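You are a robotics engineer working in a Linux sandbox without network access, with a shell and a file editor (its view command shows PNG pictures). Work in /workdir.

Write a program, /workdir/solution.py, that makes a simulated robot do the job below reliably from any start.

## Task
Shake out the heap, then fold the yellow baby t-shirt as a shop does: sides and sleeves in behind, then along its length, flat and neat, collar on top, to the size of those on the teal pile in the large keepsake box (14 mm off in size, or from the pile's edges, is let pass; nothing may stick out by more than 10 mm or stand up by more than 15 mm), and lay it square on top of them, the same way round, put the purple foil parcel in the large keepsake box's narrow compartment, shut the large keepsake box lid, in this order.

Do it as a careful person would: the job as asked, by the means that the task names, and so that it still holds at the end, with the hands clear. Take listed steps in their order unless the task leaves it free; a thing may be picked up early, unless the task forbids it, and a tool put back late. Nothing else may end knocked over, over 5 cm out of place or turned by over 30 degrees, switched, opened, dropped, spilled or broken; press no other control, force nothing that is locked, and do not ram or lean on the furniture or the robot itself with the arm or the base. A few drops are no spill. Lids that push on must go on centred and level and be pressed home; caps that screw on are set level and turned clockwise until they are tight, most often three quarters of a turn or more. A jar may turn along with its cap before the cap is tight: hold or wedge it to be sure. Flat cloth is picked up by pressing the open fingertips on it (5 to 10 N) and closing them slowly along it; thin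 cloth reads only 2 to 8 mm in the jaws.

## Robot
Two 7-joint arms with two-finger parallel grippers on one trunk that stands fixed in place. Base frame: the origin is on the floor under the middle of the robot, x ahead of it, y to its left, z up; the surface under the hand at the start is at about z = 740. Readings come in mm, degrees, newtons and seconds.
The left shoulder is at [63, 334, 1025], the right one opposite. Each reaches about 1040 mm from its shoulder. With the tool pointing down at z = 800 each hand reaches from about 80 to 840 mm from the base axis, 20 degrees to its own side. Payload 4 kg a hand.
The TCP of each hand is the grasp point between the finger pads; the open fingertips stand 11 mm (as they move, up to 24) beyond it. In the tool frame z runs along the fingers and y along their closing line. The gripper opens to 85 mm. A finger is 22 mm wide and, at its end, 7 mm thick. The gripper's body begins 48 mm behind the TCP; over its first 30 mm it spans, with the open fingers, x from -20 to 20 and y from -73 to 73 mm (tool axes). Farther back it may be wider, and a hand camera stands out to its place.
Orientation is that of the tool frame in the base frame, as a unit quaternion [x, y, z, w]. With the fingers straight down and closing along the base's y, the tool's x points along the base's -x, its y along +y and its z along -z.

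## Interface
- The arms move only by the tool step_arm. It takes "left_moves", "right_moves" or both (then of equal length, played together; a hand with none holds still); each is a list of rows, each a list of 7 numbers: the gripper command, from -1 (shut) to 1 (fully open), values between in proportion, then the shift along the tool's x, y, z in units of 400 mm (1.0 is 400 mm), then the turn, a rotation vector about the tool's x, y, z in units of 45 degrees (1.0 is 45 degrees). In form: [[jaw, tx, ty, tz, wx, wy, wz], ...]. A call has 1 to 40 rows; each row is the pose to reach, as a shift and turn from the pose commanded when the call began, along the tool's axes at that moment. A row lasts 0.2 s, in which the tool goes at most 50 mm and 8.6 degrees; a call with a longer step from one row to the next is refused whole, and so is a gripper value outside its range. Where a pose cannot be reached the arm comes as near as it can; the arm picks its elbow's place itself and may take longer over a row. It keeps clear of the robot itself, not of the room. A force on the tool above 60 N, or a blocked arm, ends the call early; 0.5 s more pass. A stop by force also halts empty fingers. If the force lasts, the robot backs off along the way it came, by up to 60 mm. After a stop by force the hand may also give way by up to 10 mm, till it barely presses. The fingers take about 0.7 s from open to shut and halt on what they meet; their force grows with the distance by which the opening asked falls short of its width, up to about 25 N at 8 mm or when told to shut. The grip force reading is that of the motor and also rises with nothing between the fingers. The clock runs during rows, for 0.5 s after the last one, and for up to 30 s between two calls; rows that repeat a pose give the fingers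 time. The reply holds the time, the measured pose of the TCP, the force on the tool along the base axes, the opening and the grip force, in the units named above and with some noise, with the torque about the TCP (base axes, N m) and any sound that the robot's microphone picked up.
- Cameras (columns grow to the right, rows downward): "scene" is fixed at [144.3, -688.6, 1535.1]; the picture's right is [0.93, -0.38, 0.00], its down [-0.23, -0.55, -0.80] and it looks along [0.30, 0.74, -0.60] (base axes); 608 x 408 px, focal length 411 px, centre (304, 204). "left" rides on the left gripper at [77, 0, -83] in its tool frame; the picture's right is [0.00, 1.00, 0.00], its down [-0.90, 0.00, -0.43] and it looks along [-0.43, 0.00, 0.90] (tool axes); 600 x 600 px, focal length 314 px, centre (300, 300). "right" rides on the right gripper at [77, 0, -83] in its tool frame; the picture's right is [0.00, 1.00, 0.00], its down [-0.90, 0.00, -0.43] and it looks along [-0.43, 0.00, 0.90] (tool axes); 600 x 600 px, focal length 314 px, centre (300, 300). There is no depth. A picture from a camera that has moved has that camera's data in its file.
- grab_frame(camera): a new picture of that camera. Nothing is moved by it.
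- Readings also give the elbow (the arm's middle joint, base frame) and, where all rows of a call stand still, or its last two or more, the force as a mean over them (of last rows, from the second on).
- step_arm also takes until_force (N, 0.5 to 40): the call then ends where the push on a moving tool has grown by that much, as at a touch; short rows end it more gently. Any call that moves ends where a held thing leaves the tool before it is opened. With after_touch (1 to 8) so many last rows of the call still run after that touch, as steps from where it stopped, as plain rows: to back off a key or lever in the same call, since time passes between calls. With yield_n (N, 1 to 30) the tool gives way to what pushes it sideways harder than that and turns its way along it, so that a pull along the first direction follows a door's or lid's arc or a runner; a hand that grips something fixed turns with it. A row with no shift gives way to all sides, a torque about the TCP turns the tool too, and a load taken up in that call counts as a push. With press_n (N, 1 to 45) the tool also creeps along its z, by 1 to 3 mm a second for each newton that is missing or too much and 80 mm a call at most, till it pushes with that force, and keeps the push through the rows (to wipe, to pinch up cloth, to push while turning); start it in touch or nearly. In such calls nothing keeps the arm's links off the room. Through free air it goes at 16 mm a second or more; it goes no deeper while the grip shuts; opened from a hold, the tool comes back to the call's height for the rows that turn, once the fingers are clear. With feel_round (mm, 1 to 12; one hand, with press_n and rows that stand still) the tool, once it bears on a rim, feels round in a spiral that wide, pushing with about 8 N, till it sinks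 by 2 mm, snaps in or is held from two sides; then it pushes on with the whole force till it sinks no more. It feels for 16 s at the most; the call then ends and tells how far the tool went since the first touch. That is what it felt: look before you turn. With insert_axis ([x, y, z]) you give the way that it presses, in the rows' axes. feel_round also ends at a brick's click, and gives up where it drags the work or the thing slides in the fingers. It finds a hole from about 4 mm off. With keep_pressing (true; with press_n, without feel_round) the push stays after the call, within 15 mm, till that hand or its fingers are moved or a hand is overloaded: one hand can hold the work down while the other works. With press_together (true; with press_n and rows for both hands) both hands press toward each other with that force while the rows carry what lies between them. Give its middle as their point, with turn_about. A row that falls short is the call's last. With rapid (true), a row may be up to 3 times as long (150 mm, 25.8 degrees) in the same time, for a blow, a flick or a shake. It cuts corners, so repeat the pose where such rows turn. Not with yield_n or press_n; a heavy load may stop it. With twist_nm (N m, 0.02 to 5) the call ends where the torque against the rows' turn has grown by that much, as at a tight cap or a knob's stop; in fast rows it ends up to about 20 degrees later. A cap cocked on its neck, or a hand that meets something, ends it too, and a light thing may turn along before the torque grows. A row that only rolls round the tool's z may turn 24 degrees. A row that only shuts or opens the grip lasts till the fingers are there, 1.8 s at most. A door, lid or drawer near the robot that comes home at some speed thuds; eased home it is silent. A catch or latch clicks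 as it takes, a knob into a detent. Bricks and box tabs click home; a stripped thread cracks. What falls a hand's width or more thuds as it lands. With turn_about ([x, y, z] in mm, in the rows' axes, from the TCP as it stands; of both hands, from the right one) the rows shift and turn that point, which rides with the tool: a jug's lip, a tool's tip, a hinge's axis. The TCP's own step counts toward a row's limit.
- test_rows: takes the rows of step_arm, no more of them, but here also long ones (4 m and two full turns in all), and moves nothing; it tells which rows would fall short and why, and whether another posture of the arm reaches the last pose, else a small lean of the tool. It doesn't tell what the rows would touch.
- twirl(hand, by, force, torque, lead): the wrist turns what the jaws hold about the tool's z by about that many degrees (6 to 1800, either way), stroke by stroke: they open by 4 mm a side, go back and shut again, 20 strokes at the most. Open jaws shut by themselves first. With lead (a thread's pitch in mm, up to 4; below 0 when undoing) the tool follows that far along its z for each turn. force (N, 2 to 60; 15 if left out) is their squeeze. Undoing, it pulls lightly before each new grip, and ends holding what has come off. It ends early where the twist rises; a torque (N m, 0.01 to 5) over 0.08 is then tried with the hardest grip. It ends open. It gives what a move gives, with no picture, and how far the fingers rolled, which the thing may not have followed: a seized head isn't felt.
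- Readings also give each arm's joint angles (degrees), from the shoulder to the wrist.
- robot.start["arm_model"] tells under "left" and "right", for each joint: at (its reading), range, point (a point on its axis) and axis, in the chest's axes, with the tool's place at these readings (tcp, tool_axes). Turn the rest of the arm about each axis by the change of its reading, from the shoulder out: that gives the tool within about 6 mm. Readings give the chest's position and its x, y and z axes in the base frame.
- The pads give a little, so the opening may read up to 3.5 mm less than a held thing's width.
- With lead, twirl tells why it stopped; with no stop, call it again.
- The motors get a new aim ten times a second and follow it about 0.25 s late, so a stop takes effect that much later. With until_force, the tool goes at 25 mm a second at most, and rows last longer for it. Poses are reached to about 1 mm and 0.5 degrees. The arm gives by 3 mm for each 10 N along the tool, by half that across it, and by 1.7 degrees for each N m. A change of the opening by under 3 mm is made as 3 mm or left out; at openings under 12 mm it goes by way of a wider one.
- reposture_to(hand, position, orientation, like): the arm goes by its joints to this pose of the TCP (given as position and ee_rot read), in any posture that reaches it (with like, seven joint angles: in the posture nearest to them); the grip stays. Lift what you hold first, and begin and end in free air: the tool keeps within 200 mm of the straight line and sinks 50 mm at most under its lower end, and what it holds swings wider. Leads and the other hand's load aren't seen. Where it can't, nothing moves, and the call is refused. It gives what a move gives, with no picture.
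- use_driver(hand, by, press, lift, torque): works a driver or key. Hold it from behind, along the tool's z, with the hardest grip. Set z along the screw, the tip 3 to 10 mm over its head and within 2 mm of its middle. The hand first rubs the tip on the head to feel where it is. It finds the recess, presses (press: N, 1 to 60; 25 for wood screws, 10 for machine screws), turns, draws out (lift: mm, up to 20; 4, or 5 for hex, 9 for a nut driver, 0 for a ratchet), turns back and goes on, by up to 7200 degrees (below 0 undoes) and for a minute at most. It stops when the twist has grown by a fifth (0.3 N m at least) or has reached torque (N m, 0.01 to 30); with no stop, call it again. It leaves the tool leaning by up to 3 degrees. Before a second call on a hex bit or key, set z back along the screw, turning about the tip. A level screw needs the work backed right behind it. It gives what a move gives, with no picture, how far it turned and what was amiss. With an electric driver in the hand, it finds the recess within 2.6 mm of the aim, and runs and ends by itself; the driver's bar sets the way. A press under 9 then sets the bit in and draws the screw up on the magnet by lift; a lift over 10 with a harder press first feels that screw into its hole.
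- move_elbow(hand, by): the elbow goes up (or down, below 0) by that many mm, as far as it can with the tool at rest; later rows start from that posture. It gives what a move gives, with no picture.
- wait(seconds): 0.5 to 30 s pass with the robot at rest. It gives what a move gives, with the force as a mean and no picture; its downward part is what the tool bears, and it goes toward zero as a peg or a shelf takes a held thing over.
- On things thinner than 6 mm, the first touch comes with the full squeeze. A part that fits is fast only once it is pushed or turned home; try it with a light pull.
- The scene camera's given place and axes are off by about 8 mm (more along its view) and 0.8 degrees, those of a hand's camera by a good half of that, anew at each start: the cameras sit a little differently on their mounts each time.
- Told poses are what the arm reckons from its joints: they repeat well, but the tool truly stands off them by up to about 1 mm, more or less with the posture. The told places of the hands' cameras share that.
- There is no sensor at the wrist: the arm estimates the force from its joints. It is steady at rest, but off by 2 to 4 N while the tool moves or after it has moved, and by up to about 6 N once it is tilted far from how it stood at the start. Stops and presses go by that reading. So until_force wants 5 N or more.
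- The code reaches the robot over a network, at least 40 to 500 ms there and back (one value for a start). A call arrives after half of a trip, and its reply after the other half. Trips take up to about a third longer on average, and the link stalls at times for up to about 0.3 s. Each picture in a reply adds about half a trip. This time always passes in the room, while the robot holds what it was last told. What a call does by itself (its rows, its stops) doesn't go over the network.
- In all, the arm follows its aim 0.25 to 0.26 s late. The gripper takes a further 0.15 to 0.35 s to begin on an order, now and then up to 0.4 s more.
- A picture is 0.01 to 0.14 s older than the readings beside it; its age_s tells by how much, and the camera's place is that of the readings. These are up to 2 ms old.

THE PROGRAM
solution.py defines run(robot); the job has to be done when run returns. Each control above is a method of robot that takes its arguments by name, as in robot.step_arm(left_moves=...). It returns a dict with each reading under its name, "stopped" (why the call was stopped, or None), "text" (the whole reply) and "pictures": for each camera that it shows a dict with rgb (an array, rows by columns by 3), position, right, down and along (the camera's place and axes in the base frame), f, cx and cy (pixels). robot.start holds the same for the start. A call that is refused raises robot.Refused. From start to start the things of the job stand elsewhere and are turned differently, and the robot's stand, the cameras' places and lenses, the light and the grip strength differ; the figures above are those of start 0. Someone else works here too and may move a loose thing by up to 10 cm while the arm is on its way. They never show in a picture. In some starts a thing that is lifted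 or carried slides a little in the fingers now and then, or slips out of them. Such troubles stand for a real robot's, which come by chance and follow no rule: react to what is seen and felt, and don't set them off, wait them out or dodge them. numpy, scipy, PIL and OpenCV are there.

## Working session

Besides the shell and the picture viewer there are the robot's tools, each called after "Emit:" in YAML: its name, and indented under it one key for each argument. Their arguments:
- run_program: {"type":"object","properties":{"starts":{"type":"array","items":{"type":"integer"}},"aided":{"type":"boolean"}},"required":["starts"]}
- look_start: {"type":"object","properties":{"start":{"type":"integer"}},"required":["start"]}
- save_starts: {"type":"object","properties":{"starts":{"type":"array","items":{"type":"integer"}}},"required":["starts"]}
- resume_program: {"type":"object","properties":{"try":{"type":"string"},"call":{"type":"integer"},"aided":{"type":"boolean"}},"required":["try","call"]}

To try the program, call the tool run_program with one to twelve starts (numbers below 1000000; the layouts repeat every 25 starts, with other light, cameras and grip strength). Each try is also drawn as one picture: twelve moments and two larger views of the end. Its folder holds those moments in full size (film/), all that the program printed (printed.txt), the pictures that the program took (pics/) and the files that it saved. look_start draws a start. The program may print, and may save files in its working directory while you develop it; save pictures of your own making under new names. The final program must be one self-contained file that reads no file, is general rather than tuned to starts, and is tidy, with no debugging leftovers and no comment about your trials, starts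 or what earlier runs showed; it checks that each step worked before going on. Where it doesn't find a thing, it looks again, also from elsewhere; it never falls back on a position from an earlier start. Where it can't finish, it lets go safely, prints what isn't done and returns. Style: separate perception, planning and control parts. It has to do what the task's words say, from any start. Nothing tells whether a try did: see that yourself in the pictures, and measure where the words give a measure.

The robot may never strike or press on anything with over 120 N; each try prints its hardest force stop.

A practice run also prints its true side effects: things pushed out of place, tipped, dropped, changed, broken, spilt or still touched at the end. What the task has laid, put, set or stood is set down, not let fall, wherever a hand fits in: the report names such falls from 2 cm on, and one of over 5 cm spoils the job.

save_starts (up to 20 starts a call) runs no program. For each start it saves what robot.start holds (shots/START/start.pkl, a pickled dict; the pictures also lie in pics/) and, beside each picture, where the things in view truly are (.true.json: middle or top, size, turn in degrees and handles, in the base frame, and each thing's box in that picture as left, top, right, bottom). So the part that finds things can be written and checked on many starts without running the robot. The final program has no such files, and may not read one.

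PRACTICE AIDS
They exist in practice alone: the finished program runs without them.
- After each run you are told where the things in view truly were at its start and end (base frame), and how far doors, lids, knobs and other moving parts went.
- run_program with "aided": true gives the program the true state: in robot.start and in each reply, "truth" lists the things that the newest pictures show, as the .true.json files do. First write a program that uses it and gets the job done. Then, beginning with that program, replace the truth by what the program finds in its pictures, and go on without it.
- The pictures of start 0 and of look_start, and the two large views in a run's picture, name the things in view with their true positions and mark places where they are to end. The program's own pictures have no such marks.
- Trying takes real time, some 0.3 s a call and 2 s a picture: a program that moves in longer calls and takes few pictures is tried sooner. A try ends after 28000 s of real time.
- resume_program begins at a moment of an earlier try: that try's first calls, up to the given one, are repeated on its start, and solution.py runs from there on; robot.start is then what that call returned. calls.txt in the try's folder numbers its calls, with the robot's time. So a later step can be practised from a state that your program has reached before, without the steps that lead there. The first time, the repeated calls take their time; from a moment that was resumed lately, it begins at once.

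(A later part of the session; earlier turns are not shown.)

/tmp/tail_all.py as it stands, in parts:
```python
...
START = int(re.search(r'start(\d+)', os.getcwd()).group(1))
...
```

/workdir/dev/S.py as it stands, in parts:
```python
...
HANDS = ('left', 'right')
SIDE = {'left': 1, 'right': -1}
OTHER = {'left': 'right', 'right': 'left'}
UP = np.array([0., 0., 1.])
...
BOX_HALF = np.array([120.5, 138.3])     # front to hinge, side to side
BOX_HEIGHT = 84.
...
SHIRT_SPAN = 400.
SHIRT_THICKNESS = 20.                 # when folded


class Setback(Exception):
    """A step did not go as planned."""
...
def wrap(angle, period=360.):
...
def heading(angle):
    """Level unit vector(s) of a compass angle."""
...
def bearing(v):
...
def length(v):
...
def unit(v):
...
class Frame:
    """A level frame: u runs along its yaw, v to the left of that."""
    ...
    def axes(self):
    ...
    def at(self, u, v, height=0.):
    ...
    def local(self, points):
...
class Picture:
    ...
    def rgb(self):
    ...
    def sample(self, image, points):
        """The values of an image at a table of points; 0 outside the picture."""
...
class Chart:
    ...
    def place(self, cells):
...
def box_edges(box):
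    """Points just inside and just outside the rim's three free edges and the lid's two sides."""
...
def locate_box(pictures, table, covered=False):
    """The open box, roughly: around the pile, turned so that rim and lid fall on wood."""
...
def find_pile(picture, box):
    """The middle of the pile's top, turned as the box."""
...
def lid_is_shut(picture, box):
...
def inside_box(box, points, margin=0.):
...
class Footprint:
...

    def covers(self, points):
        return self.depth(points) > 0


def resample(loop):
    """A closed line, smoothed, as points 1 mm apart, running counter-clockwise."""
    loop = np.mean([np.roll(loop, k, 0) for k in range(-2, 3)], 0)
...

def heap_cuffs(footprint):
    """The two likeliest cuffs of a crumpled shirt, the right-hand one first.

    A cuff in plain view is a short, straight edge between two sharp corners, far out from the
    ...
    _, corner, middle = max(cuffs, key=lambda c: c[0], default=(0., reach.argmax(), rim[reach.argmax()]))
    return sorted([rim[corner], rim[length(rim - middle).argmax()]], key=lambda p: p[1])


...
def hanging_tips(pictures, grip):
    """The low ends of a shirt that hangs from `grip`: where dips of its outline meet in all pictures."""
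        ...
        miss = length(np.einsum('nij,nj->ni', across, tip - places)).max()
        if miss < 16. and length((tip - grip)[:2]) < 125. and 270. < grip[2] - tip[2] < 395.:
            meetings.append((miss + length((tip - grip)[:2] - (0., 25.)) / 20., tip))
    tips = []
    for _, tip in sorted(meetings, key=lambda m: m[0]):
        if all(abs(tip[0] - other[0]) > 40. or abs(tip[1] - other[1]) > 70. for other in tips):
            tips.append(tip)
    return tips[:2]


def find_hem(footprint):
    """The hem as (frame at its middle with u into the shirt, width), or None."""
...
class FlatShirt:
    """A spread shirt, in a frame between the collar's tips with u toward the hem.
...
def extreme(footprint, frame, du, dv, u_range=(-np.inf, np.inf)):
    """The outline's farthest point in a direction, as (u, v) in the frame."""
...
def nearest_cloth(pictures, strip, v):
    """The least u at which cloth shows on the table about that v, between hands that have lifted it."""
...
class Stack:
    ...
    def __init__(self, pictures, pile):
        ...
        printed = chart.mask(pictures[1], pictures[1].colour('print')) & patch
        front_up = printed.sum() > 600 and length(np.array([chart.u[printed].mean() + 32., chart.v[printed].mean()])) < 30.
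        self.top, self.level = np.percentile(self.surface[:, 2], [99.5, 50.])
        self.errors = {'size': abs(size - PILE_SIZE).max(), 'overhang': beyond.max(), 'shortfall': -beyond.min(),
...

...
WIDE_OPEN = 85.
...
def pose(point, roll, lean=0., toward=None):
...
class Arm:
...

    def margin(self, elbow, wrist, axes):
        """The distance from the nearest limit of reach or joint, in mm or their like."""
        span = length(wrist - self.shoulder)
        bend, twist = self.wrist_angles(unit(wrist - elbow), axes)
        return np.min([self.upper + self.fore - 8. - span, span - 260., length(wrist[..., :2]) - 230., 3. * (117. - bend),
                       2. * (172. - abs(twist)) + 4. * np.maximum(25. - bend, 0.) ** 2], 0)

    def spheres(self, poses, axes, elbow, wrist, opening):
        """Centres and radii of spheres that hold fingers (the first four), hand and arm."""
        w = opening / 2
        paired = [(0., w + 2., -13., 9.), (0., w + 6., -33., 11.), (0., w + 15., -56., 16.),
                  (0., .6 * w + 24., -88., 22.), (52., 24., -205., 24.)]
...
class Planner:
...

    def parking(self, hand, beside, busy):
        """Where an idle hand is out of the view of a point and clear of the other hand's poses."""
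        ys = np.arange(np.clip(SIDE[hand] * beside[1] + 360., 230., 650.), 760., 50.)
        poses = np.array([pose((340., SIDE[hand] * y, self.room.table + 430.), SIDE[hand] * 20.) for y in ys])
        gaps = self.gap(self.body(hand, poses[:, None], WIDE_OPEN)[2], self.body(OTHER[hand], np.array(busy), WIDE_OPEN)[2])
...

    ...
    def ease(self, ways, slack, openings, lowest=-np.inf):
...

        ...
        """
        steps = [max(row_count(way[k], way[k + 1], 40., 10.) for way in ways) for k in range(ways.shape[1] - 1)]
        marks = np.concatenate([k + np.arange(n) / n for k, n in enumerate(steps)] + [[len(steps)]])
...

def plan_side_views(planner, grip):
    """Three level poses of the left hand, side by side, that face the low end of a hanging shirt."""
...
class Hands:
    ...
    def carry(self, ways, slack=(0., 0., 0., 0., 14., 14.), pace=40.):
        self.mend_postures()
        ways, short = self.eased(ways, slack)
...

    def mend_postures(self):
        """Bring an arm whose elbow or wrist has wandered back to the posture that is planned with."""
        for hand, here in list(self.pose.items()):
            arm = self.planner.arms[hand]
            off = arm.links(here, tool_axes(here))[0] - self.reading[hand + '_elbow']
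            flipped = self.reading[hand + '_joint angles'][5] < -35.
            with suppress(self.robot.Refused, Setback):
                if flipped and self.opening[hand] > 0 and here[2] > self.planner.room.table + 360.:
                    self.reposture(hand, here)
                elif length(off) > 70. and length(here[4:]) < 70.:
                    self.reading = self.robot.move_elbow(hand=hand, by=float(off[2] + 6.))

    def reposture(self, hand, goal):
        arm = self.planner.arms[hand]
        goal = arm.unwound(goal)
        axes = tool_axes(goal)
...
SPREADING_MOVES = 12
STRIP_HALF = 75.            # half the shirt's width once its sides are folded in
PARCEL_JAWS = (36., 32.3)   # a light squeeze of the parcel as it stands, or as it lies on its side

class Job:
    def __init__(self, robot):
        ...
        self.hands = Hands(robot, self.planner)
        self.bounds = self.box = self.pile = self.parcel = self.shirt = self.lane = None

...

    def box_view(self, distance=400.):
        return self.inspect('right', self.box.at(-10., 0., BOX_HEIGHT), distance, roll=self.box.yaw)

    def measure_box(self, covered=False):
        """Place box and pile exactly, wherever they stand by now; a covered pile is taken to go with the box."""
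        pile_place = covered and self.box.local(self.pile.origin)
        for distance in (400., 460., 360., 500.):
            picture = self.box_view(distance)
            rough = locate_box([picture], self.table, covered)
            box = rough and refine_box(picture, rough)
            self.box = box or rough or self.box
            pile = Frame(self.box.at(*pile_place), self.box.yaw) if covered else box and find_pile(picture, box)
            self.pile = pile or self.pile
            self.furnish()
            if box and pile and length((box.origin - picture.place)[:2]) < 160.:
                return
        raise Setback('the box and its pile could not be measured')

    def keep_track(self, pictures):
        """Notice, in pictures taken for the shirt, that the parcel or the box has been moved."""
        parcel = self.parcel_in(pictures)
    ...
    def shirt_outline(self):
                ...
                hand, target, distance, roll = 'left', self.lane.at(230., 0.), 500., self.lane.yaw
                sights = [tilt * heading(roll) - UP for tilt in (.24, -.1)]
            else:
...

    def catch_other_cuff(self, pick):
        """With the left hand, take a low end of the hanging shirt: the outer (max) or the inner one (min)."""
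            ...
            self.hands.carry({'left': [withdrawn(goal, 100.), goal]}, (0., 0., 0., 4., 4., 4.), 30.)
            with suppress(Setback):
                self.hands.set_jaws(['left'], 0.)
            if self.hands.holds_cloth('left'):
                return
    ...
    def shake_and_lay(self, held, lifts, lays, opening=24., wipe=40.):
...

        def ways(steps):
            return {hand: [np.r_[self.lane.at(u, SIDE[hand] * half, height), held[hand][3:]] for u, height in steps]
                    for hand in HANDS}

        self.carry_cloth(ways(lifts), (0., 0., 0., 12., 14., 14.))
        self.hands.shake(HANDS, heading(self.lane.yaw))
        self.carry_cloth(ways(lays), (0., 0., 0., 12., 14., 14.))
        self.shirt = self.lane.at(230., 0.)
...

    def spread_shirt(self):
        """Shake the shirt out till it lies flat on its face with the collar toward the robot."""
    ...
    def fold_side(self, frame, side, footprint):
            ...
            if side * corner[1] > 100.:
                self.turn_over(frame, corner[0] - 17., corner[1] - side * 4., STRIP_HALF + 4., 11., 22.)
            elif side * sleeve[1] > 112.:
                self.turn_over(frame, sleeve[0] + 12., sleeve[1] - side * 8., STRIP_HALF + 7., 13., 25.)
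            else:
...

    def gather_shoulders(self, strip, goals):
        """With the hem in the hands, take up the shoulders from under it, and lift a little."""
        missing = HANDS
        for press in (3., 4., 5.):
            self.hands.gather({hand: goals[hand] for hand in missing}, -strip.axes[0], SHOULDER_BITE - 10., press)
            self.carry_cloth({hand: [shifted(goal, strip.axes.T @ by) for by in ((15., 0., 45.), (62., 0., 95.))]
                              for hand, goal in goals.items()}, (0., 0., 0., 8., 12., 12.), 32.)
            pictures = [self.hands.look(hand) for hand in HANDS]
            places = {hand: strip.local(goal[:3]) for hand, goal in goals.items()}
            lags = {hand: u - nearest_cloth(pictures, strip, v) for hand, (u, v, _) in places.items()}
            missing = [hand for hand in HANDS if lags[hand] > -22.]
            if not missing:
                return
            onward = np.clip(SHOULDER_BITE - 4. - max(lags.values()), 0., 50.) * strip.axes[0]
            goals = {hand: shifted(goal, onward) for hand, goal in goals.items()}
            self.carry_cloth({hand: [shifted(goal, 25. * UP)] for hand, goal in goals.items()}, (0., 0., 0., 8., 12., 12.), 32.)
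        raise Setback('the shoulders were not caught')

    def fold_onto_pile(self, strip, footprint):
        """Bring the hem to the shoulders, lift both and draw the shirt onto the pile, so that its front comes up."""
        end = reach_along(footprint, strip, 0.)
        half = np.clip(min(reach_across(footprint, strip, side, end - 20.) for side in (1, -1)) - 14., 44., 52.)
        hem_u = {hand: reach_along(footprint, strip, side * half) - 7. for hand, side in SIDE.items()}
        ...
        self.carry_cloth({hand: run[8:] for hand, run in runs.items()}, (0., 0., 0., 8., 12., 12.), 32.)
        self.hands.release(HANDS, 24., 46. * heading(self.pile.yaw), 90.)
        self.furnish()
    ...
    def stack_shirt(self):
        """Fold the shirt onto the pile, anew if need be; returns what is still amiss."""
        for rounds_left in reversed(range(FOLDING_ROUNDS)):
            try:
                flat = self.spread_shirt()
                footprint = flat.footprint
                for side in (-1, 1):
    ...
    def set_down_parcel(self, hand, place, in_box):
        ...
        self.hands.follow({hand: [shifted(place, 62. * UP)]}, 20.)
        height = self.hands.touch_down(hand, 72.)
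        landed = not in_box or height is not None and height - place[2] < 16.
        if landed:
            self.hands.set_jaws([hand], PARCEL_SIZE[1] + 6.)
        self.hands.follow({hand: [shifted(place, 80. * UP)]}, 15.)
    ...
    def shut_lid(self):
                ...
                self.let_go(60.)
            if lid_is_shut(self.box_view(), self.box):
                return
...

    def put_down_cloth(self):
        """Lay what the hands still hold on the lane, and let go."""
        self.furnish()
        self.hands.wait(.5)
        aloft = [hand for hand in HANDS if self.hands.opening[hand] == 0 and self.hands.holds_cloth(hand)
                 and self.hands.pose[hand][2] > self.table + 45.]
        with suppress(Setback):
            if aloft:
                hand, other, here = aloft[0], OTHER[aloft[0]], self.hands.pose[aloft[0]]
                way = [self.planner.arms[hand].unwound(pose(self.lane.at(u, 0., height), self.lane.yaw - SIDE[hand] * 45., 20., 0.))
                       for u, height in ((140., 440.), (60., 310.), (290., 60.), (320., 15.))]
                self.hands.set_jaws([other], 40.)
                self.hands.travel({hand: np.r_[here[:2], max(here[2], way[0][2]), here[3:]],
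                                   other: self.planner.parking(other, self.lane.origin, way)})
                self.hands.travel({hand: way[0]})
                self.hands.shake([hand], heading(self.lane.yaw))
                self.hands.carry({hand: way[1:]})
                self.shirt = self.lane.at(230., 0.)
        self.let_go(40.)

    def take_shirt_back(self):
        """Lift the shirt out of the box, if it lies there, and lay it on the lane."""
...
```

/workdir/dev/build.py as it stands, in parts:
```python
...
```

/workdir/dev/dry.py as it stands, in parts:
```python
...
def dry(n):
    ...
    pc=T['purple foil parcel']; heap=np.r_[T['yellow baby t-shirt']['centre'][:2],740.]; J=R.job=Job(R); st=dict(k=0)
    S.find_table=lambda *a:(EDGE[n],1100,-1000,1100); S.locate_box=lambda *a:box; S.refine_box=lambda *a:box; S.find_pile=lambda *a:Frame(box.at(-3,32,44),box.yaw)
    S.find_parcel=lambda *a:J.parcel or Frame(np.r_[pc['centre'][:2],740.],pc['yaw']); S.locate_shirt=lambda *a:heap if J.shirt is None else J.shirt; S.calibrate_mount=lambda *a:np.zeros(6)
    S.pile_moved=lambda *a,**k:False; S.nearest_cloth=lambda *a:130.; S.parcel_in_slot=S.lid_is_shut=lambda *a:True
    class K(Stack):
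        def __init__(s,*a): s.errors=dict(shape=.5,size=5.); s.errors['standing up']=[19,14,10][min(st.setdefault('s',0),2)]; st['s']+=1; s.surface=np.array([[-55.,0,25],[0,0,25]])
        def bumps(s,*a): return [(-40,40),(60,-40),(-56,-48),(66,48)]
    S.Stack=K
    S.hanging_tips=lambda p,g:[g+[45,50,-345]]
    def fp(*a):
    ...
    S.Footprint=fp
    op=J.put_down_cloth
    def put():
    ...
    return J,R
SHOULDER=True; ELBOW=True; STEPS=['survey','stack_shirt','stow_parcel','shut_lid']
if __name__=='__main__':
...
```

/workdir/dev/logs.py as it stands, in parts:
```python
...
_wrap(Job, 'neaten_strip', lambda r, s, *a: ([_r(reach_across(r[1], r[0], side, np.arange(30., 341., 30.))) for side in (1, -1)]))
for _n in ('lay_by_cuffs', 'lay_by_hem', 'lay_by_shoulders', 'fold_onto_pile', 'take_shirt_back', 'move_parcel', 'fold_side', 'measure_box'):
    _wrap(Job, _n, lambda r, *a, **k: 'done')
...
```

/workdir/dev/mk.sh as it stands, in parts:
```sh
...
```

```bash
cd /workdir/dev; cp -r ../src ../dev/src_023; cat > e30.py <<'EOF'
from ed import Ed
e=Ed(1)
e.fn('refine_box','''
def refine_box(picture, guesses):
    """The box, finely, from a picture taken over it; None where its edges aren't near any guess."""
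    r, _, b = picture.rgb.transpose(2, 0, 1)
    warmth = np.clip((r - b) / (.35 * cv2.GaussianBlur(r, (0, 0), 6.) + 8.), 0., 1.)

    def moved(d, box):
        return Frame(box.at(d[0], d[1]), box.yaw + d[2] / 2.)

    def contrast(d, box, image):
        inside, outside = picture.sample(image, np.array(box_edges(moved(d, box))))
        return -np.mean(inside - outside)

    soft = cv2.GaussianBlur(warmth, (0, 0), 2.5)
    shifts = product(range(-20, 21, 5), range(-20, 21, 5), range(-12, 13, 4))
    shift, box = min(product(shifts, guesses), key=lambda trial: contrast(*trial, soft))
    for image, reach in ((soft, 3.), (cv2.GaussianBlur(warmth, (0, 0), .8), 1.5)):
        fit = minimize(contrast, shift, (box, image), 'Nelder-Mead',
                       options=dict(initial_simplex=shift + reach * np.eye(4, 3), xatol=.1, fatol=1e-3))
        shift = fit.x
    return moved(shift, box) if fit.fun < -.3 else None
''')
e.rep('''        if miss < 16. and length((tip - grip)[:2]) < 125. and 270. < grip[2] - tip[2] < 395.:
            meetings.append((miss + length((tip - grip)[:2] - (0., 25.)) / 20., tip))
''','''        aside, drop = (tip - grip)[:2], grip[2] - tip[2]
        if miss < 16. and length(aside) < 125. and 130. < drop < 450.:
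            meetings.append((miss + length(aside - (0., 25.)) / 20. + max(abs(drop - FULL_DROP) - 60., 0.) / 15., tip))
''')
e.rep('''        if all(abs(tip[0] - other[0]) > 40. or abs(tip[1] - other[1]) > 70. for other in tips):
''','''        if all(np.any(abs(tip - other)[:2] > (40., 70.)) and abs(tip - other)[2] < 70. for other in tips):
''')
e.rep('''        front_up = printed.sum() > 600 and length(np.array([chart.u[printed].mean() + 32., chart.v[printed].mean()])) < 30.
''','''        front_up = printed.sum() > 600 and length(cells[printed[patch]].mean(0) - self.bounds.mean(0) + (32., 0.)) < 30.
''')
e.save()
e=Ed(0)
e.rep('''SHIRT_THICKNESS = 20.                 # when folded
''','''SHIRT_THICKNESS = 20.                 # when folded
FULL_DROP = 335.                      # how far the shirt hangs down from a cuff
''').save()
e=Ed(2)
e.fn('margin','''
    def margin(self, elbow, wrist, axes):
        """The distance from the nearest limit of reach or joint, or from a straight wrist, in mm or their like."""
        span, forearm = length(wrist - self.shoulder), unit(wrist - elbow)
        bend, twist = self.wrist_angles(forearm, axes)
        below = np.cross(unit(np.cross(UP, wrist - self.shoulder)), forearm)
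        droop = np.degrees(np.arctan2(np.sum(axes[..., 2] * below, -1), np.sum(axes[..., 2] * forearm, -1)))
        return np.min([self.upper + self.fore - 8. - span, span - 260., length(wrist[..., :2]) - 230., 3. * (117. - bend),
                       2. * (172. - abs(twist)) + 4. * np.maximum(25. - bend, 0.) ** 2,
                       np.maximum(14. + .8 * droop, 11.)], 0)
''')
e.rep("pose((340., SIDE[hand] * y, self.room.table + 430.), SIDE[hand] * 20.)","pose((400., SIDE[hand] * y, self.room.table + 420.), SIDE[hand] * 20., 8., 0.)")
e.fn('plan_side_views','''
def plan_side_views(planner, grip, drop):
    """Three level poses of the left hand, side by side, that face a hanging shirt that far below its grip."""
    rows = [np.array([pose(Frame(grip, yaw).at(-235., v, -drop), yaw, 90.) for v in (105., 5., -95.)])
            for yaw in (-90., -100., -80., -110.)]
    return max(rows, key=lambda row: min(np.min(planner.body('left', row, WIDE_OPEN)[:2]), 11.))
''')
e.save()
e=Ed(3)
e.fn('mend_postures','''
    def mend_postures(self):
        """Bring an arm whose elbow or wrist has wandered back to the posture that is planned with."""
        room = self.planner.room
        for hand, here in list(self.pose.items()):
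            joints = self.reading[hand + '_joint angles']
            off = self.planner.arms[hand].links(here, tool_axes(here))[0] - self.reading[hand + '_elbow']
            wound_up = joints[1] < -30. or abs(joints[2]) > 75. or joints[5] < -35.
            in_free_air = self.opening[hand] > 0 and here[2] > room.table + 330. and room.distance(here[:3]) > 150.
            with suppress(self.robot.Refused, Setback):
                if wound_up and in_free_air:
                    self.reposture(hand, here)
                elif length(off) > 70. and length(here[4:]) < 70. and not wound_up:
                    self.reading = self.robot.move_elbow(hand=hand, by=float(np.clip(off[2] + 6., -400., 400.)))
''')
e.t=e.t.rstrip('\n')+'''

    def unpinch(self, onward):
        """Open both hands' jaws away from their near fingers, which keep the cloth down and then smooth it out."""
        strokes = [*((width, 0., 0.) for width in (14., 24., 34., 44., 54., 54.)), (54., 5., 2.), (54., 10., 4.),
                   (48., 16., 5.), (42., 22., 5.), (36., 28., 5.), (30., 34., 5.), (27., 38., 5.), (24., 41., 5.),
                   (24., 41., 14.), (24., 41., 30.), (24., 35., 60.), (24., 25., 90.)]
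        tracks = {}
        for hand, here in self.pose.items():
            _, closing, fingers = tool_axes(here).T
            closing = closing * np.sign(closing @ onward)
            tracks[hand] = [(shifted(here, closing * width / 2 + fingers * (TIP - finger_reach(width)) + ahead * onward + above * UP), width)
                            for width, ahead, above in strokes]
        self.play(tracks)
'''
e.save()
e=Ed(4)
e.rep('''STRIP_HALF = 75.            # half the shirt's width once its sides are folded in
''','''STRIP_HALF = 76.            # half the shirt's width once its sides are folded in
HEM_CREASE = 71.            # where the hands aim the sides' folds, which come out wider
SLEEVE_CREASE = 75.
GRIP_HALF = 52.             # half the hands' distance in the last fold
''')
e.rep("self.bounds = self.box = self.pile = self.parcel = self.shirt = self.lane = None","self.bounds = self.box = self.pile = self.parcel = self.shirt = self.lane = None")
e.fn('box_view','''
    def box_view(self, box, distance=400.):
        return self.inspect('right', box.at(-10., 0., BOX_HEIGHT), distance, roll=box.yaw)
''')
e.fn('measure_box','''
    def measure_box(self, covered=False):
        """Place box and pile exactly, wherever they stand by now; a covered pile is taken to go with the box."""
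        aim = self.box
        for distance in (400., 460., 360., 500.):
            picture = self.box_view(aim, distance)
            rough = locate_box([picture], self.table, covered) or self.box
            box = refine_box(picture, [rough, self.box])
            pile = box and (Frame(box.at(*self.box.local(self.pile.origin)), box.yaw) if covered else find_pile(picture, box))
            aim = box or rough
            if pile:
                self.box, self.pile = box, pile
                self.furnish()
                if length((box.origin - picture.place)[:2]) < 160.:
                    return
        raise Setback('the box and its pile could not be measured')
''')
e.rep("lid_is_shut(self.box_view(), self.box)","lid_is_shut(self.box_view(self.box), self.box)")
e.rep("for tilt in (.24, -.1)]","for tilt in (.14, -.2)]")
e.fn('hang_by','''
    def take_end(self, footprint, end):
        """Pinch an end of the shirt with the right hand."""
        inward = bearing(footprint.middle - end)
        options = self.planner.grip_options('right', [end + 10. * heading(inward)], [inward - 18., inward + 162.], 90., 40., 12.)
        self.take_cloth(self.planner.decide([{'right': options}], 40.), 40.)

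    def hang_up(self):
        """Lift what the right hand has pinched, past the box, to where the left can get at it."""
        grip = self.hands.pose['right']
        hang = np.array([max(self.bounds[0] + 135., 420.), np.clip(self.lane.origin[1] - 50., -60., 150.), self.table + 510.])
        if hang[1] < self.box.at(0., BOX_HALF[1])[1] + 80.:
            hang[0] = min(hang[0], self.box.at(-30., BOX_HALF[1])[0])
        way = [shifted(grip, (-20., 0., 160.))]
        for v, height, roll, lean, toward in ((-BOX_HALF[1] - 130., 470., grip[3], 30., 0.), (0., 540., 60., 55., 40.)):
            point = self.box.at(-40., v, height)
            if grip[1] - 60. < point[1] < hang[1] - 80.:
                way.append(pose(point, roll, lean, toward))
        way.append(pose(hang, 90., 55., 75.))
        self.carry_cloth({'right': way, 'left': [self.planner.parking('left', hang, way)] * len(way)},
                         (15., 15., 15., 15., 12., 12.), 45.)
''')
e.fn('catch_other_cuff','''
    def catch_low_end(self, pick):
        """With the left hand, take a low end of the hanging shirt: the outer (max) or the inner one (min)."""
        grip, drop = self.hands.pose['right'][:3], FULL_DROP
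        for depth in (20., 40., 40., 55.):
            pictures = []
            for view in plan_side_views(self.planner, grip, drop):
                self.hands.travel({'left': view}, WIDE_OPEN)
                pictures.append(self.hands.look('left'))
            tips = hanging_tips(pictures, grip)
            if not tips:
                drop = FULL_DROP - 90. * (drop == FULL_DROP)
                continue
            goal = withdrawn(np.r_[pick(tips, key=lambda tip: tip[0] + tip[1]) + 26. * UP, view[3:]], -depth)
            self.hands.opening['left'] = 60.
            self.hands.carry({'left': [withdrawn(goal, 100.), goal]}, (0., 0., 0., 4., 4., 4.), 30.)
            with suppress(Setback):
                self.hands.set_jaws(['left'], 0.)
            if self.hands.holds_cloth('left'):
                return
            self.hands.follow({'left': [withdrawn(self.hands.pose['left'], 120.)]}, 30., 60.)
        raise Setback('the hanging shirt was not caught')
''')
e.fn('lay_by_cuffs','''
    def lay_by_ends(self, pick):
        """Hang the shirt up by what the right hand holds, catch its low end and lay it by both.

        Returns where that end then lies, and whether the shirt hung at its full length.
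        """
        self.hang_up()
        self.catch_low_end(pick)
        span = length(self.hands.pose['left'][:3] - self.hands.pose['right'][:3])
        held = {hand: pose(UP, self.lane.yaw - SIDE[hand] * 90., 18.) for hand in HANDS}
        self.shake_and_lay(held, [(145., 410.)], [(-5., 340.), (5., 270.), (120., 190.), (260., 60.), (310., 25.), (322., 12.)], 38., 12.)
        return self.lane.at(345., span / 2 + 30.), span > FULL_DROP - 70.
''')
e.fn('spread_shirt','''
    def spread_shirt(self, caught_end=None):
        """Shake the shirt out till it lies flat on its face with the collar toward the robot."""
        leniency, full_length = 1., False
        attempts = cycle(((max, False), (max, False), (min, False), (max, True), (max, False), (min, True)))
        for _ in range(SPREADING_MOVES):
            footprint = self.shirt_outline()
            hem, width = find_hem(footprint) or (None, None)
            try:
                if hem is None:
                    pick, change_ends = next(attempts)
                    by_caught_end = caught_end is not None and (change_ends or not full_length)
                    self.take_end(footprint, footprint.nearest(caught_end) if by_caught_end else heap_cuff(footprint))
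                    caught_end, full_length = self.lay_by_ends(pick)
                elif abs(wrap(hem.yaw - self.lane.yaw)) < 90.:
                    self.lay_by_hem(hem, width)
                elif footprint.print_area > 60:
                    self.take_end(footprint, hem.at(*extreme(footprint, hem, .3, -1.)))
                    caught_end, full_length = self.lay_by_ends(max)
                elif (flat := FlatShirt(footprint, hem, width)).flaw < leniency:
                    return flat
                else:
                    leniency += .15
                    self.lay_by_shoulders(footprint, flat.frame, 85.)
            except Setback:
                self.put_down_cloth()
                caught_end = None
        raise Setback('the shirt could not be spread flat')
''')
e.rep("corner[1] - side * 4., STRIP_HALF + 4., 11., 22.)","corner[1] - side * 4., HEM_CREASE, 11., 22.)")
e.rep("sleeve[1] - side * 8., STRIP_HALF + 7., 13., 25.)","sleeve[1] - side * 8., SLEEVE_CREASE, 13., 25.)")
e.fn('gather_shoulders','''
    def gather_shoulders(self, strip, goals):
        """With the hem in the hands, take up the shoulders from under it, and lift a little.

        A hand has missed its shoulder if it holds no more than before and cloth still lies under it.
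        """
        missing, hem_only = HANDS, {hand: self.hands.width(hand) for hand in HANDS}
        for press in (3., 4.5, 6.):
            self.hands.gather({hand: goals[hand] for hand in missing}, -strip.axes[0], SHOULDER_BITE - 10., press)
            self.carry_cloth({hand: [shifted(goal, strip.axes.T @ by) for by in ((15., 0., 45.), (62., 0., 95.))]
                              for hand, goal in goals.items()}, (0., 0., 0., 8., 12., 12.), 32.)
            pictures = [self.hands.look(hand) for hand in HANDS]
            places = {hand: strip.local(goal[:3]) for hand, goal in goals.items()}
            missing = [hand for hand, (u, v, _) in places.items()
                       if nearest_cloth(pictures, strip, v) < u + 17. and self.hands.width(hand) < hem_only[hand] + 1.8]
            if not missing:
                return
            self.carry_cloth({hand: [shifted(goal, 25. * UP)] for hand, goal in goals.items()}, (0., 0., 0., 8., 12., 12.), 32.)
        raise Setback('the shoulders were not caught')
''')
e.rep("- 14., 44., 52.)","- 14., 44., GRIP_HALF)")
e.rep("self.hands.release(HANDS, 24., 46. * heading(self.pile.yaw), 90.)","self.hands.unpinch(heading(self.pile.yaw))")
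e.rep('''        for rounds_left in reversed(range(FOLDING_ROUNDS)):
            try:
                flat = self.spread_shirt()
''','''        caught_end = None
        for rounds_left in reversed(range(FOLDING_ROUNDS)):
            try:
                flat = self.spread_shirt(caught_end)
''')
e.rep('''            with suppress(Setback):
                self.take_shirt_back()
''','''            caught_end = self.take_shirt_back()
''')
e.rep('''        height = self.hands.touch_down(hand, 72.)
''','''        height = self.hands.touch_down(hand, 72.)
        if height is not None and height > place[2] + 6.:
            height = self.hands.touch_down(hand, height - place[2] + 10.)
''')
e.fn('put_down_cloth','''
    def put_down_cloth(self):
        """Lay what the hands still hold on the lane, and let go."""
        self.hands.wait(.5)
        aloft = [hand for hand in HANDS if self.hands.opening[hand] == 0 and self.hands.holds_cloth(hand)
                 and self.hands.pose[hand][2] > self.table + 45.]
        with suppress(Setback):
            if aloft:
                hand, other, here = aloft[0], OTHER[aloft[0]], self.hands.pose[aloft[0]]
                way = [self.planner.arms[hand].unwound(pose(self.lane.at(u, 0., height), self.lane.yaw - SIDE[hand] * 45., 20., 0.))
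                       for u, height in ((140., 440.), (60., 310.), (290., 60.), (360., 15.))]
                lifted = np.r_[here[:2], max(here[2], way[0][2]), (here[3:] + way[0][3:]) / 2]
                self.hands.set_jaws([other], 40.)
                self.hands.travel({other: self.planner.parking(other, self.lane.origin, [here, lifted, *way])})
                self.hands.carry({hand: [lifted, way[0]]}, (20., 20., 10., 20., 20., 20.))
                self.hands.shake([hand], heading(self.lane.yaw))
                self.hands.carry({hand: way[1:]}, (10., 10., 0., 20., 14., 14.))
                self.shirt = self.lane.at(230., 0.)
        self.let_go(40.)
        self.furnish()
''')
e.fn('take_shirt_back','''
    def pinch_in_box(self):
        """With the right hand, pinch the shirt where it lies in the box, near its collar if that can be reached."""
        points = self.pile.at(*self.measure_stack().surface.T)
        self.furnish(hollow=True)
        points = points[inside_box(self.box, points, -30.) & (self.planner.room.distance(points * [1, 1, 0] + self.pile.origin * UP) > 36.)]
        if not len(points):
            raise Setback('the shirt cannot be reached in the box')
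        spot = points[length((points - self.pile.at(50., 45.))[:, :2]).argmin()]
        options = self.planner.grip_options('right', [spot + 20. * UP], [self.pile.yaw], lean_most=30., stiffness=60.)
        above, = self.planner.decide([{'right': options}], 40.)['right']
        self.send('right', shifted(above, HOVER * UP), 40.)
        self.hands.follow({'right': [above]})
        height = self.hands.touch_down('right', above[2] - self.pile.origin[2] + 2., 7.)
        if not self.hands.pinch({'right': np.r_[above[:2], (height or self.pile.origin[2]) + 2., above[3:]]}, 40., 2.):
            raise Setback('the cloth slipped from the pinch')
        self.carry_cloth({'right': [shifted(above, self.pile.axes.T @ (-40., 0., 90.))]})
        self.furnish()

    def take_shirt_back(self):
        """Lift the shirt out of the box, if it lies there, and lay it on the lane; returns where an end of it lies."""
        try:
            self.pinch_in_box()
            return self.lay_by_ends(max)[0]
        except Setback:
            self.put_down_cloth()
''')
e.save()
e=Ed(1)
e.rep('''    def covers(self, points):
        return self.depth(points) > 0
''','''    def covers(self, points):
        return self.depth(points) > 0

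    def nearest(self, point):
        return self.rim[length(self.rim - point).argmin()]
''')
e.rep('''def heap_cuffs(footprint):
    """The two likeliest cuffs of a crumpled shirt, the right-hand one first.
''','''def heap_cuff(footprint):
    """The right-hand one of the two likeliest cuffs of a crumpled shirt.
''')
e.rep("return sorted([rim[corner], rim[length(rim - middle).argmax()]], key=lambda p: p[1])","return min(rim[corner], rim[length(rim - middle).argmax()], key=lambda p: p[1])")
e.save()
EOF
python3 e30.py && sed -i "s/'lay_by_cuffs', /'lay_by_ends', /" logs.py && python3 - <<'EOF'
import re
t=open('/workdir/dev/dry.py').read()
t=t.replace("S.hanging_tips=lambda p,g:[g+[45,50,-345]]","S.hanging_tips=lambda p,g:[g+[45,50,-DROP]]").replace("SHOULDER=True;","import os; DROP=float(os.environ.get('DROP',345)); SHOULDER=True;").replace("s.surface=np.array([[-55.,0,25],[0,0,25]])","s.surface=np.array([[-55.,0,25],[0,0,25],[50,45,25]])").replace("S.nearest_cloth=lambda *a:130.","S.nearest_cloth=lambda *a:130.")
open('/workdir/dev/dry.py','w').write(t)
EOF
(timeout 570 python3 dry.py stack_shirt,take_shirt_back 0 5 7 12 8 14 > /tmp/d1.txt 2>&1 &  timeout 570 python3 dry.py stack_shirt,take_shirt_back 19 23 11 16 1 4 > /tmp/d2.txt 2>&1; wait); cat /tmp/d1.txt /tmp/d2.txt | cut -c1-260
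```

```text
0 lane [352. 412. 740.] -8.0 boxleft 121 yaw -4 parcel [153. 321.] calls 129 t 383 cpu 12 drift 31 
5 lane [295. 157. 740.] 16.0 boxleft -53 yaw 27 parcel [253. 269.] calls 129 t 387 cpu 13 drift 32 
7 lane [397. 206. 740.] 0.0 boxleft -44 yaw 12 parcel [182. 267.] calls 129 t 384 cpu 13 drift 113 
12 lane [403. 287. 740.] -8.0 boxleft -23 yaw 9 parcel [190. 278.] calls 129 t 382 cpu 11 drift 26 
8 lane [256. -83. 740.] 8.0 boxleft -293 yaw 14 parcel [247. 275.] calls 129 t 388 cpu 12 drift 111 
     75 send<inspect<shirt_outline {'gap': 2}
14 lane [205.  -4. 740.] 8.0 boxleft -214 yaw 16 parcel [255. 249.] calls 129 t 392 cpu 12 drift 141 
     25 carry_cloth<shake_and_lay<lay_by_ends {'room': -25}
     26 shake_and_lay<lay_by_ends<spread_shirt {'room': 5}
     60 take_cloth<turn_over<fold_side {'room': 6}
     128 carry_cloth<shake_and_lay<lay_by_ends {'room': -25}
     129 shake_and_lay<lay_by_ends<take_shirt_back {'room': 5}
19 lane [295. 325. 740.] 0.0 boxleft 55 yaw 16 parcel [198. 271.] calls 129 t 386 cpu 14 drift 69 
23 lane [352. 102. 740.] 16.0 boxleft -68 yaw 21 parcel [312. 240.] calls 129 t 386 cpu 13 drift 184 
11 lane [340. -42. 740.] 0.0 boxleft -272 yaw 1 parcel [183. 283.] calls 129 t 380 cpu 13 drift 124 
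     96 fold_onto_pile<stack_shirt {'reach': ('left', 14, array([ 659., -318.,  840.]), array([  51.,   83.,    2.,    2.,    9.,   66., -144.]))}
16 lane [199. 533. 740.] 0.0 boxleft 283 yaw 2 parcel [176. 281.] calls 129 t 387 cpu 11 drift 100 
1 lane [346. 183. 740.] 0.0 boxleft -87 yaw -17 parcel [168. 279.] calls 129 t 382 cpu 8 drift 23 
4 lane [349. 106. 740.] 0.0 boxleft -124 yaw 8 parcel [206. 269.] calls 129 t 382 cpu 11 drift 54 
```

```bash
cd /workdir/dev; mkdir -p /tmp/old && cp dry.py kin.py geo.py /tmp/old/ && cat src_023/p*.py > /tmp/old/S.py && echo "" > /tmp/old/build.py && (cd /tmp/old && timeout 300 python3 dry.py stack_shirt 14 11 23 8 7 | cut -c1-220) & cd /workdir/dev; DROP=170 timeout 500 python3 dry.py stack_shirt,take_shirt_back 0 5 8 14 16 | cut -c1-220; wait
```

```text
14 lane [205.  -4. 740.] 8.0 boxleft -214 yaw 16 parcel [255. 249.] calls 111 t 343 cpu 12 drift 152 
     25 carry_cloth<shake_and_lay<lay_by_cuffs {'room': -25}
     26 shake_and_lay<lay_by_cuffs<spread_shirt {'room': 5}
     60 take_cloth<turn_over<fold_side {'room': 6}
11 lane [340. -42. 740.] 0.0 boxleft -272 yaw 1 parcel [183. 283.] calls 111 t 332 cpu 13 drift 68 
23 lane [352. 102. 740.] 16.0 boxleft -68 yaw 21 parcel [312. 240.] calls 111 t 340 cpu 13 drift 66 
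8 lane [256. -83. 740.] 8.0 boxleft -293 yaw 14 parcel [247. 275.] calls 111 t 335 cpu 14 drift 156 
7 lane [397. 206. 740.] 0.0 boxleft -44 yaw 12 parcel [182. 267.] calls 111 t 333 cpu 14 drift 200 
0 lane [352. 412. 740.] -8.0 boxleft 121 yaw -4 parcel [153. 321.] calls 129 t 383 cpu 13 drift 31 
5 lane [295. 157. 740.] 16.0 boxleft -53 yaw 27 parcel [253. 269.] calls 129 t 388 cpu 11 drift 32 
8 lane [256. -83. 740.] 8.0 boxleft -293 yaw 14 parcel [247. 275.] calls 129 t 390 cpu 14 drift 111 
     75 send<inspect<shirt_outline {'gap': 2}
14 lane [205.  -4. 740.] 8.0 boxleft -214 yaw 16 parcel [255. 249.] calls 129 t 391 cpu 15 drift 141 
     60 take_cloth<turn_over<fold_side {'room': 6}
16 lane [199. 533. 740.] 0.0 boxleft 283 yaw 2 parcel [176. 281.] calls 129 t 386 cpu 15 drift 100 
```

```bash
cd /workdir/dev; cat > e31.py <<'EOF'
from ed import Ed
e=Ed(2)
e.rep('''            reach, clear, body = planner.body(hand, poses(own, hand, quarter), 34.)
            spheres.append(body)
''','''            run = poses(own, hand, quarter)
            reach, clear, body = planner.body(hand, run, 34.)
            smoothing = planner.body(hand, shifted(run[:, -1], 35. * pile.axes[0]), 34.)[0]
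            spheres.append(body)
''').rep("np.sqrt(planner.trouble(np.c_[reach, clear]) / 2.)]","np.sqrt(planner.trouble(np.c_[reach, smoothing, clear]) / 2.)]").save()
EOF
python3 e31.py; cat > /tmp/q.py <<'EOF'
import sys; sys.path.insert(0,'/workdir/dev')
import dry, S, numpy as np
from S import *
old=Room.clearance
def cl(s,c,r):
    v=old(s,c,r)
    if c.ndim==2 and v<5:
        d=s.distance(c)-r; k=d.argmin(); bl=[ (length(np.maximum(abs((c[k]-m)@a.T)-h,0))) for m,a,h in s.blocks]
        print('sphere',k,c[k].round(),r[k],'d',d[k].round(),'block',np.argmin(bl),'tip',c[0].round(), 'elbow',c[-2].round())
    return v
Room.clearance=cl
dry.STEPS=['survey','stack_shirt']
J,R=dry.dry(14); print(J.box.origin,J.box.yaw,J.planner.room.blocks[1][0])
dry.dry(11)
EOF
python3 /tmp/q.py | cut -c1-200; grep -n "shake_and_lay" ../runs/023_start4014/log.txt | head -5 | cut -c1-330
```

```text
sphere 12 [ 525. -122.  934.] 46.0 d -6.0 block 1 tip [ 540. -120.  773.] elbow [ 331. -225. 1329.]
sphere 14 [ 550. -131. 1037.] 46.0 d -21.0 block 1 tip [ 544. -120.  770.] elbow [ 353. -235. 1311.]
sphere 14 [ 584. -138. 1031.] 46.0 d -25.0 block 1 tip [ 548. -120.  767.] elbow [ 375. -239. 1289.]
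sphere 12 [ 591. -136.  920.] 46.0 d 5.0 block 1 tip [ 552. -120.  764.] elbow [ 396. -240. 1261.]
sphere 12 [ 591. -136.  920.] 46.0 d 5.0 block 1 tip [ 570. -117.  759.] elbow [ 394. -231. 1262.]
14 lane [205.  -4. 740.] 8.0 boxleft -214 yaw 16 parcel [255. 249.] calls 111 t 342 cpu 12 drift 141 
     25 carry_cloth<shake_and_lay<lay_by_ends {'room': -25}
     26 shake_and_lay<lay_by_ends<spread_shirt {'room': 5}
     60 take_cloth<turn_over<fold_side {'room': 6}
[ 388. -347.  740.] 16.0 [ 557. -298.  940.]
11 lane [340. -42. 740.] 0.0 boxleft -272 yaw 1 parcel [183. 283.] calls 111 t 332 cpu 14 drift 124 
46:41 [110|432] carry_cloth<shake_and_lay<lay_by_cuffs step 12 l[ 329.7  195.2 1149.2  -89.8    0.2  -18.4] F[ 1.5  0.  -2.6] w3.2 el17 q[-16  -6 -19  91 -20  93  86] g9.9 r[ 328.4 -120.1 1149.8   89.9   -0.1   18.1] F[ 0.2  0.3 -0.9] w2.8 el55 q[-57  -6 -68  88 -24  91  78] g32.4 
47:42 [114|478] shake_and_lay<lay_by_cuffs<spread_shirt step 8 l[ 279.8  195.8 1148.4  -89.9   -0.1  -18.3] F[ 2.   0.6 -1. ] w3.2 el41 q[-17 -13 -17  97 -22  95  88] g9.7 r[ 278.6 -119.8 1150.    90.    -0.2   18.2] F[0.7 1.1 0.3] w2.8 el125 q[-47 -17 -49  93 -31  97  85] g33.1 
48:43 [116|490] carry_cloth<shake_and_lay<lay_by_cuffs move 0 r[ 278.8 -120.2 1149.9   89.9   -0.1   18. ] F[0.1 1.6 0.3] w2.8 el92 q[-35 -14 -43  94 -27  94  80] g32.9 
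49:44 [120|533] carry_cloth<shake_and_lay<lay_by_cuffs step 18 l[505.7 194.1 750.2 -90.   -0.2 -18.4] F[ 2.1  1.1 -1.5] w3.2 el62 q[ -7  44 -17 106 -13  31  97] g9.4 r[ 504.7 -120.1  751.7   90.2    7.2   -6. ] F[0.3 1.4 1.5] w2.8 el52 q[ 22  44 -14 100  31  38  33] g33.0 
50:45 [124|559] shake_and_lay<lay_by_cuffs<spread_shirt step 7 l[519.5 194.3 810.4 -90.   -0.2 -18.4] F[ 1.9  0.1 -2. ] w38.4 el54 q[ -7  38 -16 101 -13  41  94] g0.0 r[ 518.4 -120.3  811.6   89.9    7.5   -8.1] F[-0.1  1.   0.8] w37.6 el52 q[ 21  40 -16  95  29  49  36] g0.1 
```

```bash
cd /workdir/dev; cat > /tmp/q.py <<'EOF'
import sys; sys.path.insert(0,'/workdir/dev')
import dry, S, numpy as np
from S import *
old=Hands.eased
def ea(s,ways,slack):
    r=old(s,ways,slack)
    if s.robot.n in (23,24,25): print(s.robot.n,'short',r[1]); print(np.array(ways['right'])); print(r[0]['right']); print(s.planner.body('right',r[0]['right'],0.)[:2])
    return r
Hands.eased=ea
dry.STEPS=['survey','stack_shirt']
J,R=dry.dry(14)
EOF
python3 /tmp/q.py | cut -c1-200
```

```text
24 short 5.405972399425757
[[ 223. -164. 1080.   98.   -3.   18.]
 [ 232. -163. 1010.   98.   -3.   18.]
 [ 346. -147.  930.   98.   -3.   18.]
 [ 485. -128.  800.   98.   -3.   18.]
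 [ 534. -121.  765.   98.   -3.   18.]
 [ 546. -119.  752.   98.   -3.   18.]]
[[ 223. -164. 1080.   98.   -3.   18.]
 [ 232. -163. 1010.   98.   -3.   18.]
 [ 346. -147.  930.   98.   -2.   18.]
 [ 485. -128.  800.   98.   16.   -1.]
 [ 534. -121.  765.   98.   18.   -3.]
 [ 546. -119.  752.   98.  -15.    6.]]
(array([79., 67., 53., 30., 28., 66.]), array([261., 204., 106.,  18.,  13.,   5.]))
25 short -1.0
[[ 550. -118.  752.   98.  -15.    6.]
 [ 555. -118.  752.   98.  -15.    6.]
 [ 558. -117.  752.   98.  -15.    6.]
 [ 559. -117.  761.   98.  -15.    6.]
 [ 559. -117.  812.   98.  -15.    6.]]
[[ 550. -118.  752.   98.  -14.    3.]
 [ 555. -118.  752.   98.  -15.    4.]
 [ 558. -117.  752.   98.  -13.    3.]
 [ 559. -117.  761.   98.  -16.    3.]
 [ 559. -117.  812.   98.  -17.    1.]]
(array([67., 68., 66., 71., 78.]), array([ 9.,  8., 10., 17., 18.]))
14 lane [205.  -4. 740.] 8.0 boxleft -214 yaw 16 parcel [255. 249.] calls 111 t 342 cpu 12 drift 141 
     25 carry_cloth<shake_and_lay<lay_by_ends {'room': -25}
     26 shake_and_lay<lay_by_ends<spread_shirt {'room': 5}
     60 take_cloth<turn_over<fold_side {'room': 6}
```

```bash
cd /workdir/dev; cat > e32.py <<'EOF'
from ed import Ed
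e=Ed(2)
e.rep("steps = [max(row_count(way[k], way[k + 1], 40., 10.) for way in ways) for k in range(ways.shape[1] - 1)]",
      "steps = [max(row_count(way[k], way[k + 1], 40., 10.) for way in ways) + 1 for k in range(ways.shape[1] - 1)]")
e.rep('''    def parking(self, hand, beside, busy):''','''    def abreast(self, frame, half, steps, held):
        """Ways for both hands along the frame through (u, height), as they are held or leant aside for room."""
        u, height = np.array(steps).T
        tilts = np.array([0., 10., 20., 30., -10.])
        options = {hand: (np.array([turned(held[hand], frame.at(u, side * half, height), 0., side * tilt * frame.axes[1])
                                    for tilt in tilts]), (tilts / 8.) ** 2) for hand, side in SIDE.items()}
        return self.choose(options, 0.)[0]

    def parking(self, hand, beside, busy):''')
e.fn('turned','''
def turned(hand_pose, points, by, tilt=np.zeros(3)):
    """A pose taken to other points, turned about the vertical and leant on by a level vector."""
    lean = length(hand_pose[4:]) * heading(bearing(hand_pose[4:]) + by) + tilt
    return np.concatenate([points, np.r_[hand_pose[3] + by, lean[:2]] + 0. * points], -1)
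''')
e.save()
e=Ed(4)
e.rep('''
        def ways(steps):
            return {hand: [np.r_[self.lane.at(u, SIDE[hand] * half, height), held[hand][3:]] for u, height in steps]
                    for hand in HANDS}

        self.carry_cloth(ways(lifts), (0., 0., 0., 12., 14., 14.))''','''        self.carry_cloth(self.planner.abreast(self.lane, half, lifts, held), (0., 0., 0., 12., 14., 14.))''')
e.rep("self.carry_cloth(ways(lays), (0.","self.carry_cloth(self.planner.abreast(self.lane, half, lays, held), (0.")
e.save()
EOF
python3 e32.py; grep -n "turned(" ../src/*; (timeout 570 python3 dry.py stack_shirt,take_shirt_back 0 2 3 4 5 6 7 8 9 10 11 12 > /tmp/d1.txt 2>&1 &  timeout 570 python3 dry.py stack_shirt,take_shirt_back 1 13 14 15 16 17 18 19 20 21 22 23 24 > /tmp/d2.txt 2>&1; wait); cat /tmp/d1.txt /tmp/d2.txt | cut -c1-200 | sed -e 's/lane.*calls/calls/'
```

```text
../src/p2_plan.py:33:def turned(hand_pose, points, by, tilt=np.zeros(3)):
../src/p2_plan.py:267:        options = {hand: (np.array([turned(held[hand], frame.at(u, side * half, height), 0., side * tilt * frame.axes[1])
../src/p4_job.py:267:        held = {hand: turned(run[0], UP, wrap(self.lane.yaw + 90. - across)) for hand, run in runs.items()}
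0 calls 129 t 384 cpu 12 drift 31 
2 calls 129 t 382 cpu 10 drift 163 
3 calls 129 t 382 cpu 9 drift 221 
4 calls 129 t 382 cpu 9 drift 54 
5 calls 129 t 388 cpu 9 drift 32 
6 calls 129 t 379 cpu 8 drift 46 
7 calls 129 t 384 cpu 9 drift 113 
8 calls 129 t 388 cpu 9 drift 81 
     75 send<inspect<shirt_outline {'gap': 2}
9 calls 129 t 381 cpu 9 drift 180 
10 calls 129 t 381 cpu 8 drift 179 
11 calls 129 t 381 cpu 8 drift 49 
12 calls 129 t 384 cpu 8 drift 26 
1 calls 129 t 382 cpu 10 drift 23 
13 calls 129 t 379 cpu 10 drift 24 
14 calls 129 t 390 cpu 12 drift 109 
     60 take_cloth<turn_over<fold_side {'room': 6}
15 calls 129 t 378 cpu 9 drift 177 
16 calls 129 t 387 cpu 10 drift 99 
     96 fold_onto_pile<stack_shirt {'room': 6}
17 calls 129 t 381 cpu 8 drift 202 
18 calls 129 t 379 cpu 8 drift 54 
19 calls 129 t 386 cpu 9 drift 69 
20 calls 129 t 386 cpu 9 drift 31 
21 calls 129 t 381 cpu 9 drift 39 
22 calls 129 t 382 cpu 12 drift 56 
23 calls 129 t 385 cpu 15 drift 129 
24 calls 129 t 383 cpu 9 drift 54 
```

```bash
cd /workdir/dev; cat >> logs.py <<'EOF'
_old_unpinch = Hands.unpinch
def _unpinch(self, onward):
    job = self.robot.job; snap(job, 'laid', HANDS); _old_unpinch(self, onward); snap(job, 'released')
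Hands.unpinch = _unpinch
_old_ms = Job.measure_stack
def _ms(self):
    try: return _old_ms(self)
    finally: tell(self, 'stack')
Job.measure_stack = _ms
EOF
cat > v.py <<'EOF'
FOLDING_ROUNDS = 1
SPREADING_MOVES = 7
_set = {4100:0,4101:1,4102:2,4103:0,4105:1,4106:2,4107:0,4108:1,4109:2,4110:0,4113:1,4114:2}.get(START, 0)
HEM_CREASE, SLEEVE_CREASE, GRIP_HALF, STRIP_HALF = [(71., 75., 52., 76.), (66., 70., 47., 74.), (71., 75., 46., 76.)][_set]
def variant(job): return ['survey', 'stack_shirt', 'stow_parcel', 'shut_lid']
EOF
./mk.sh v.py
```

```text
built
```

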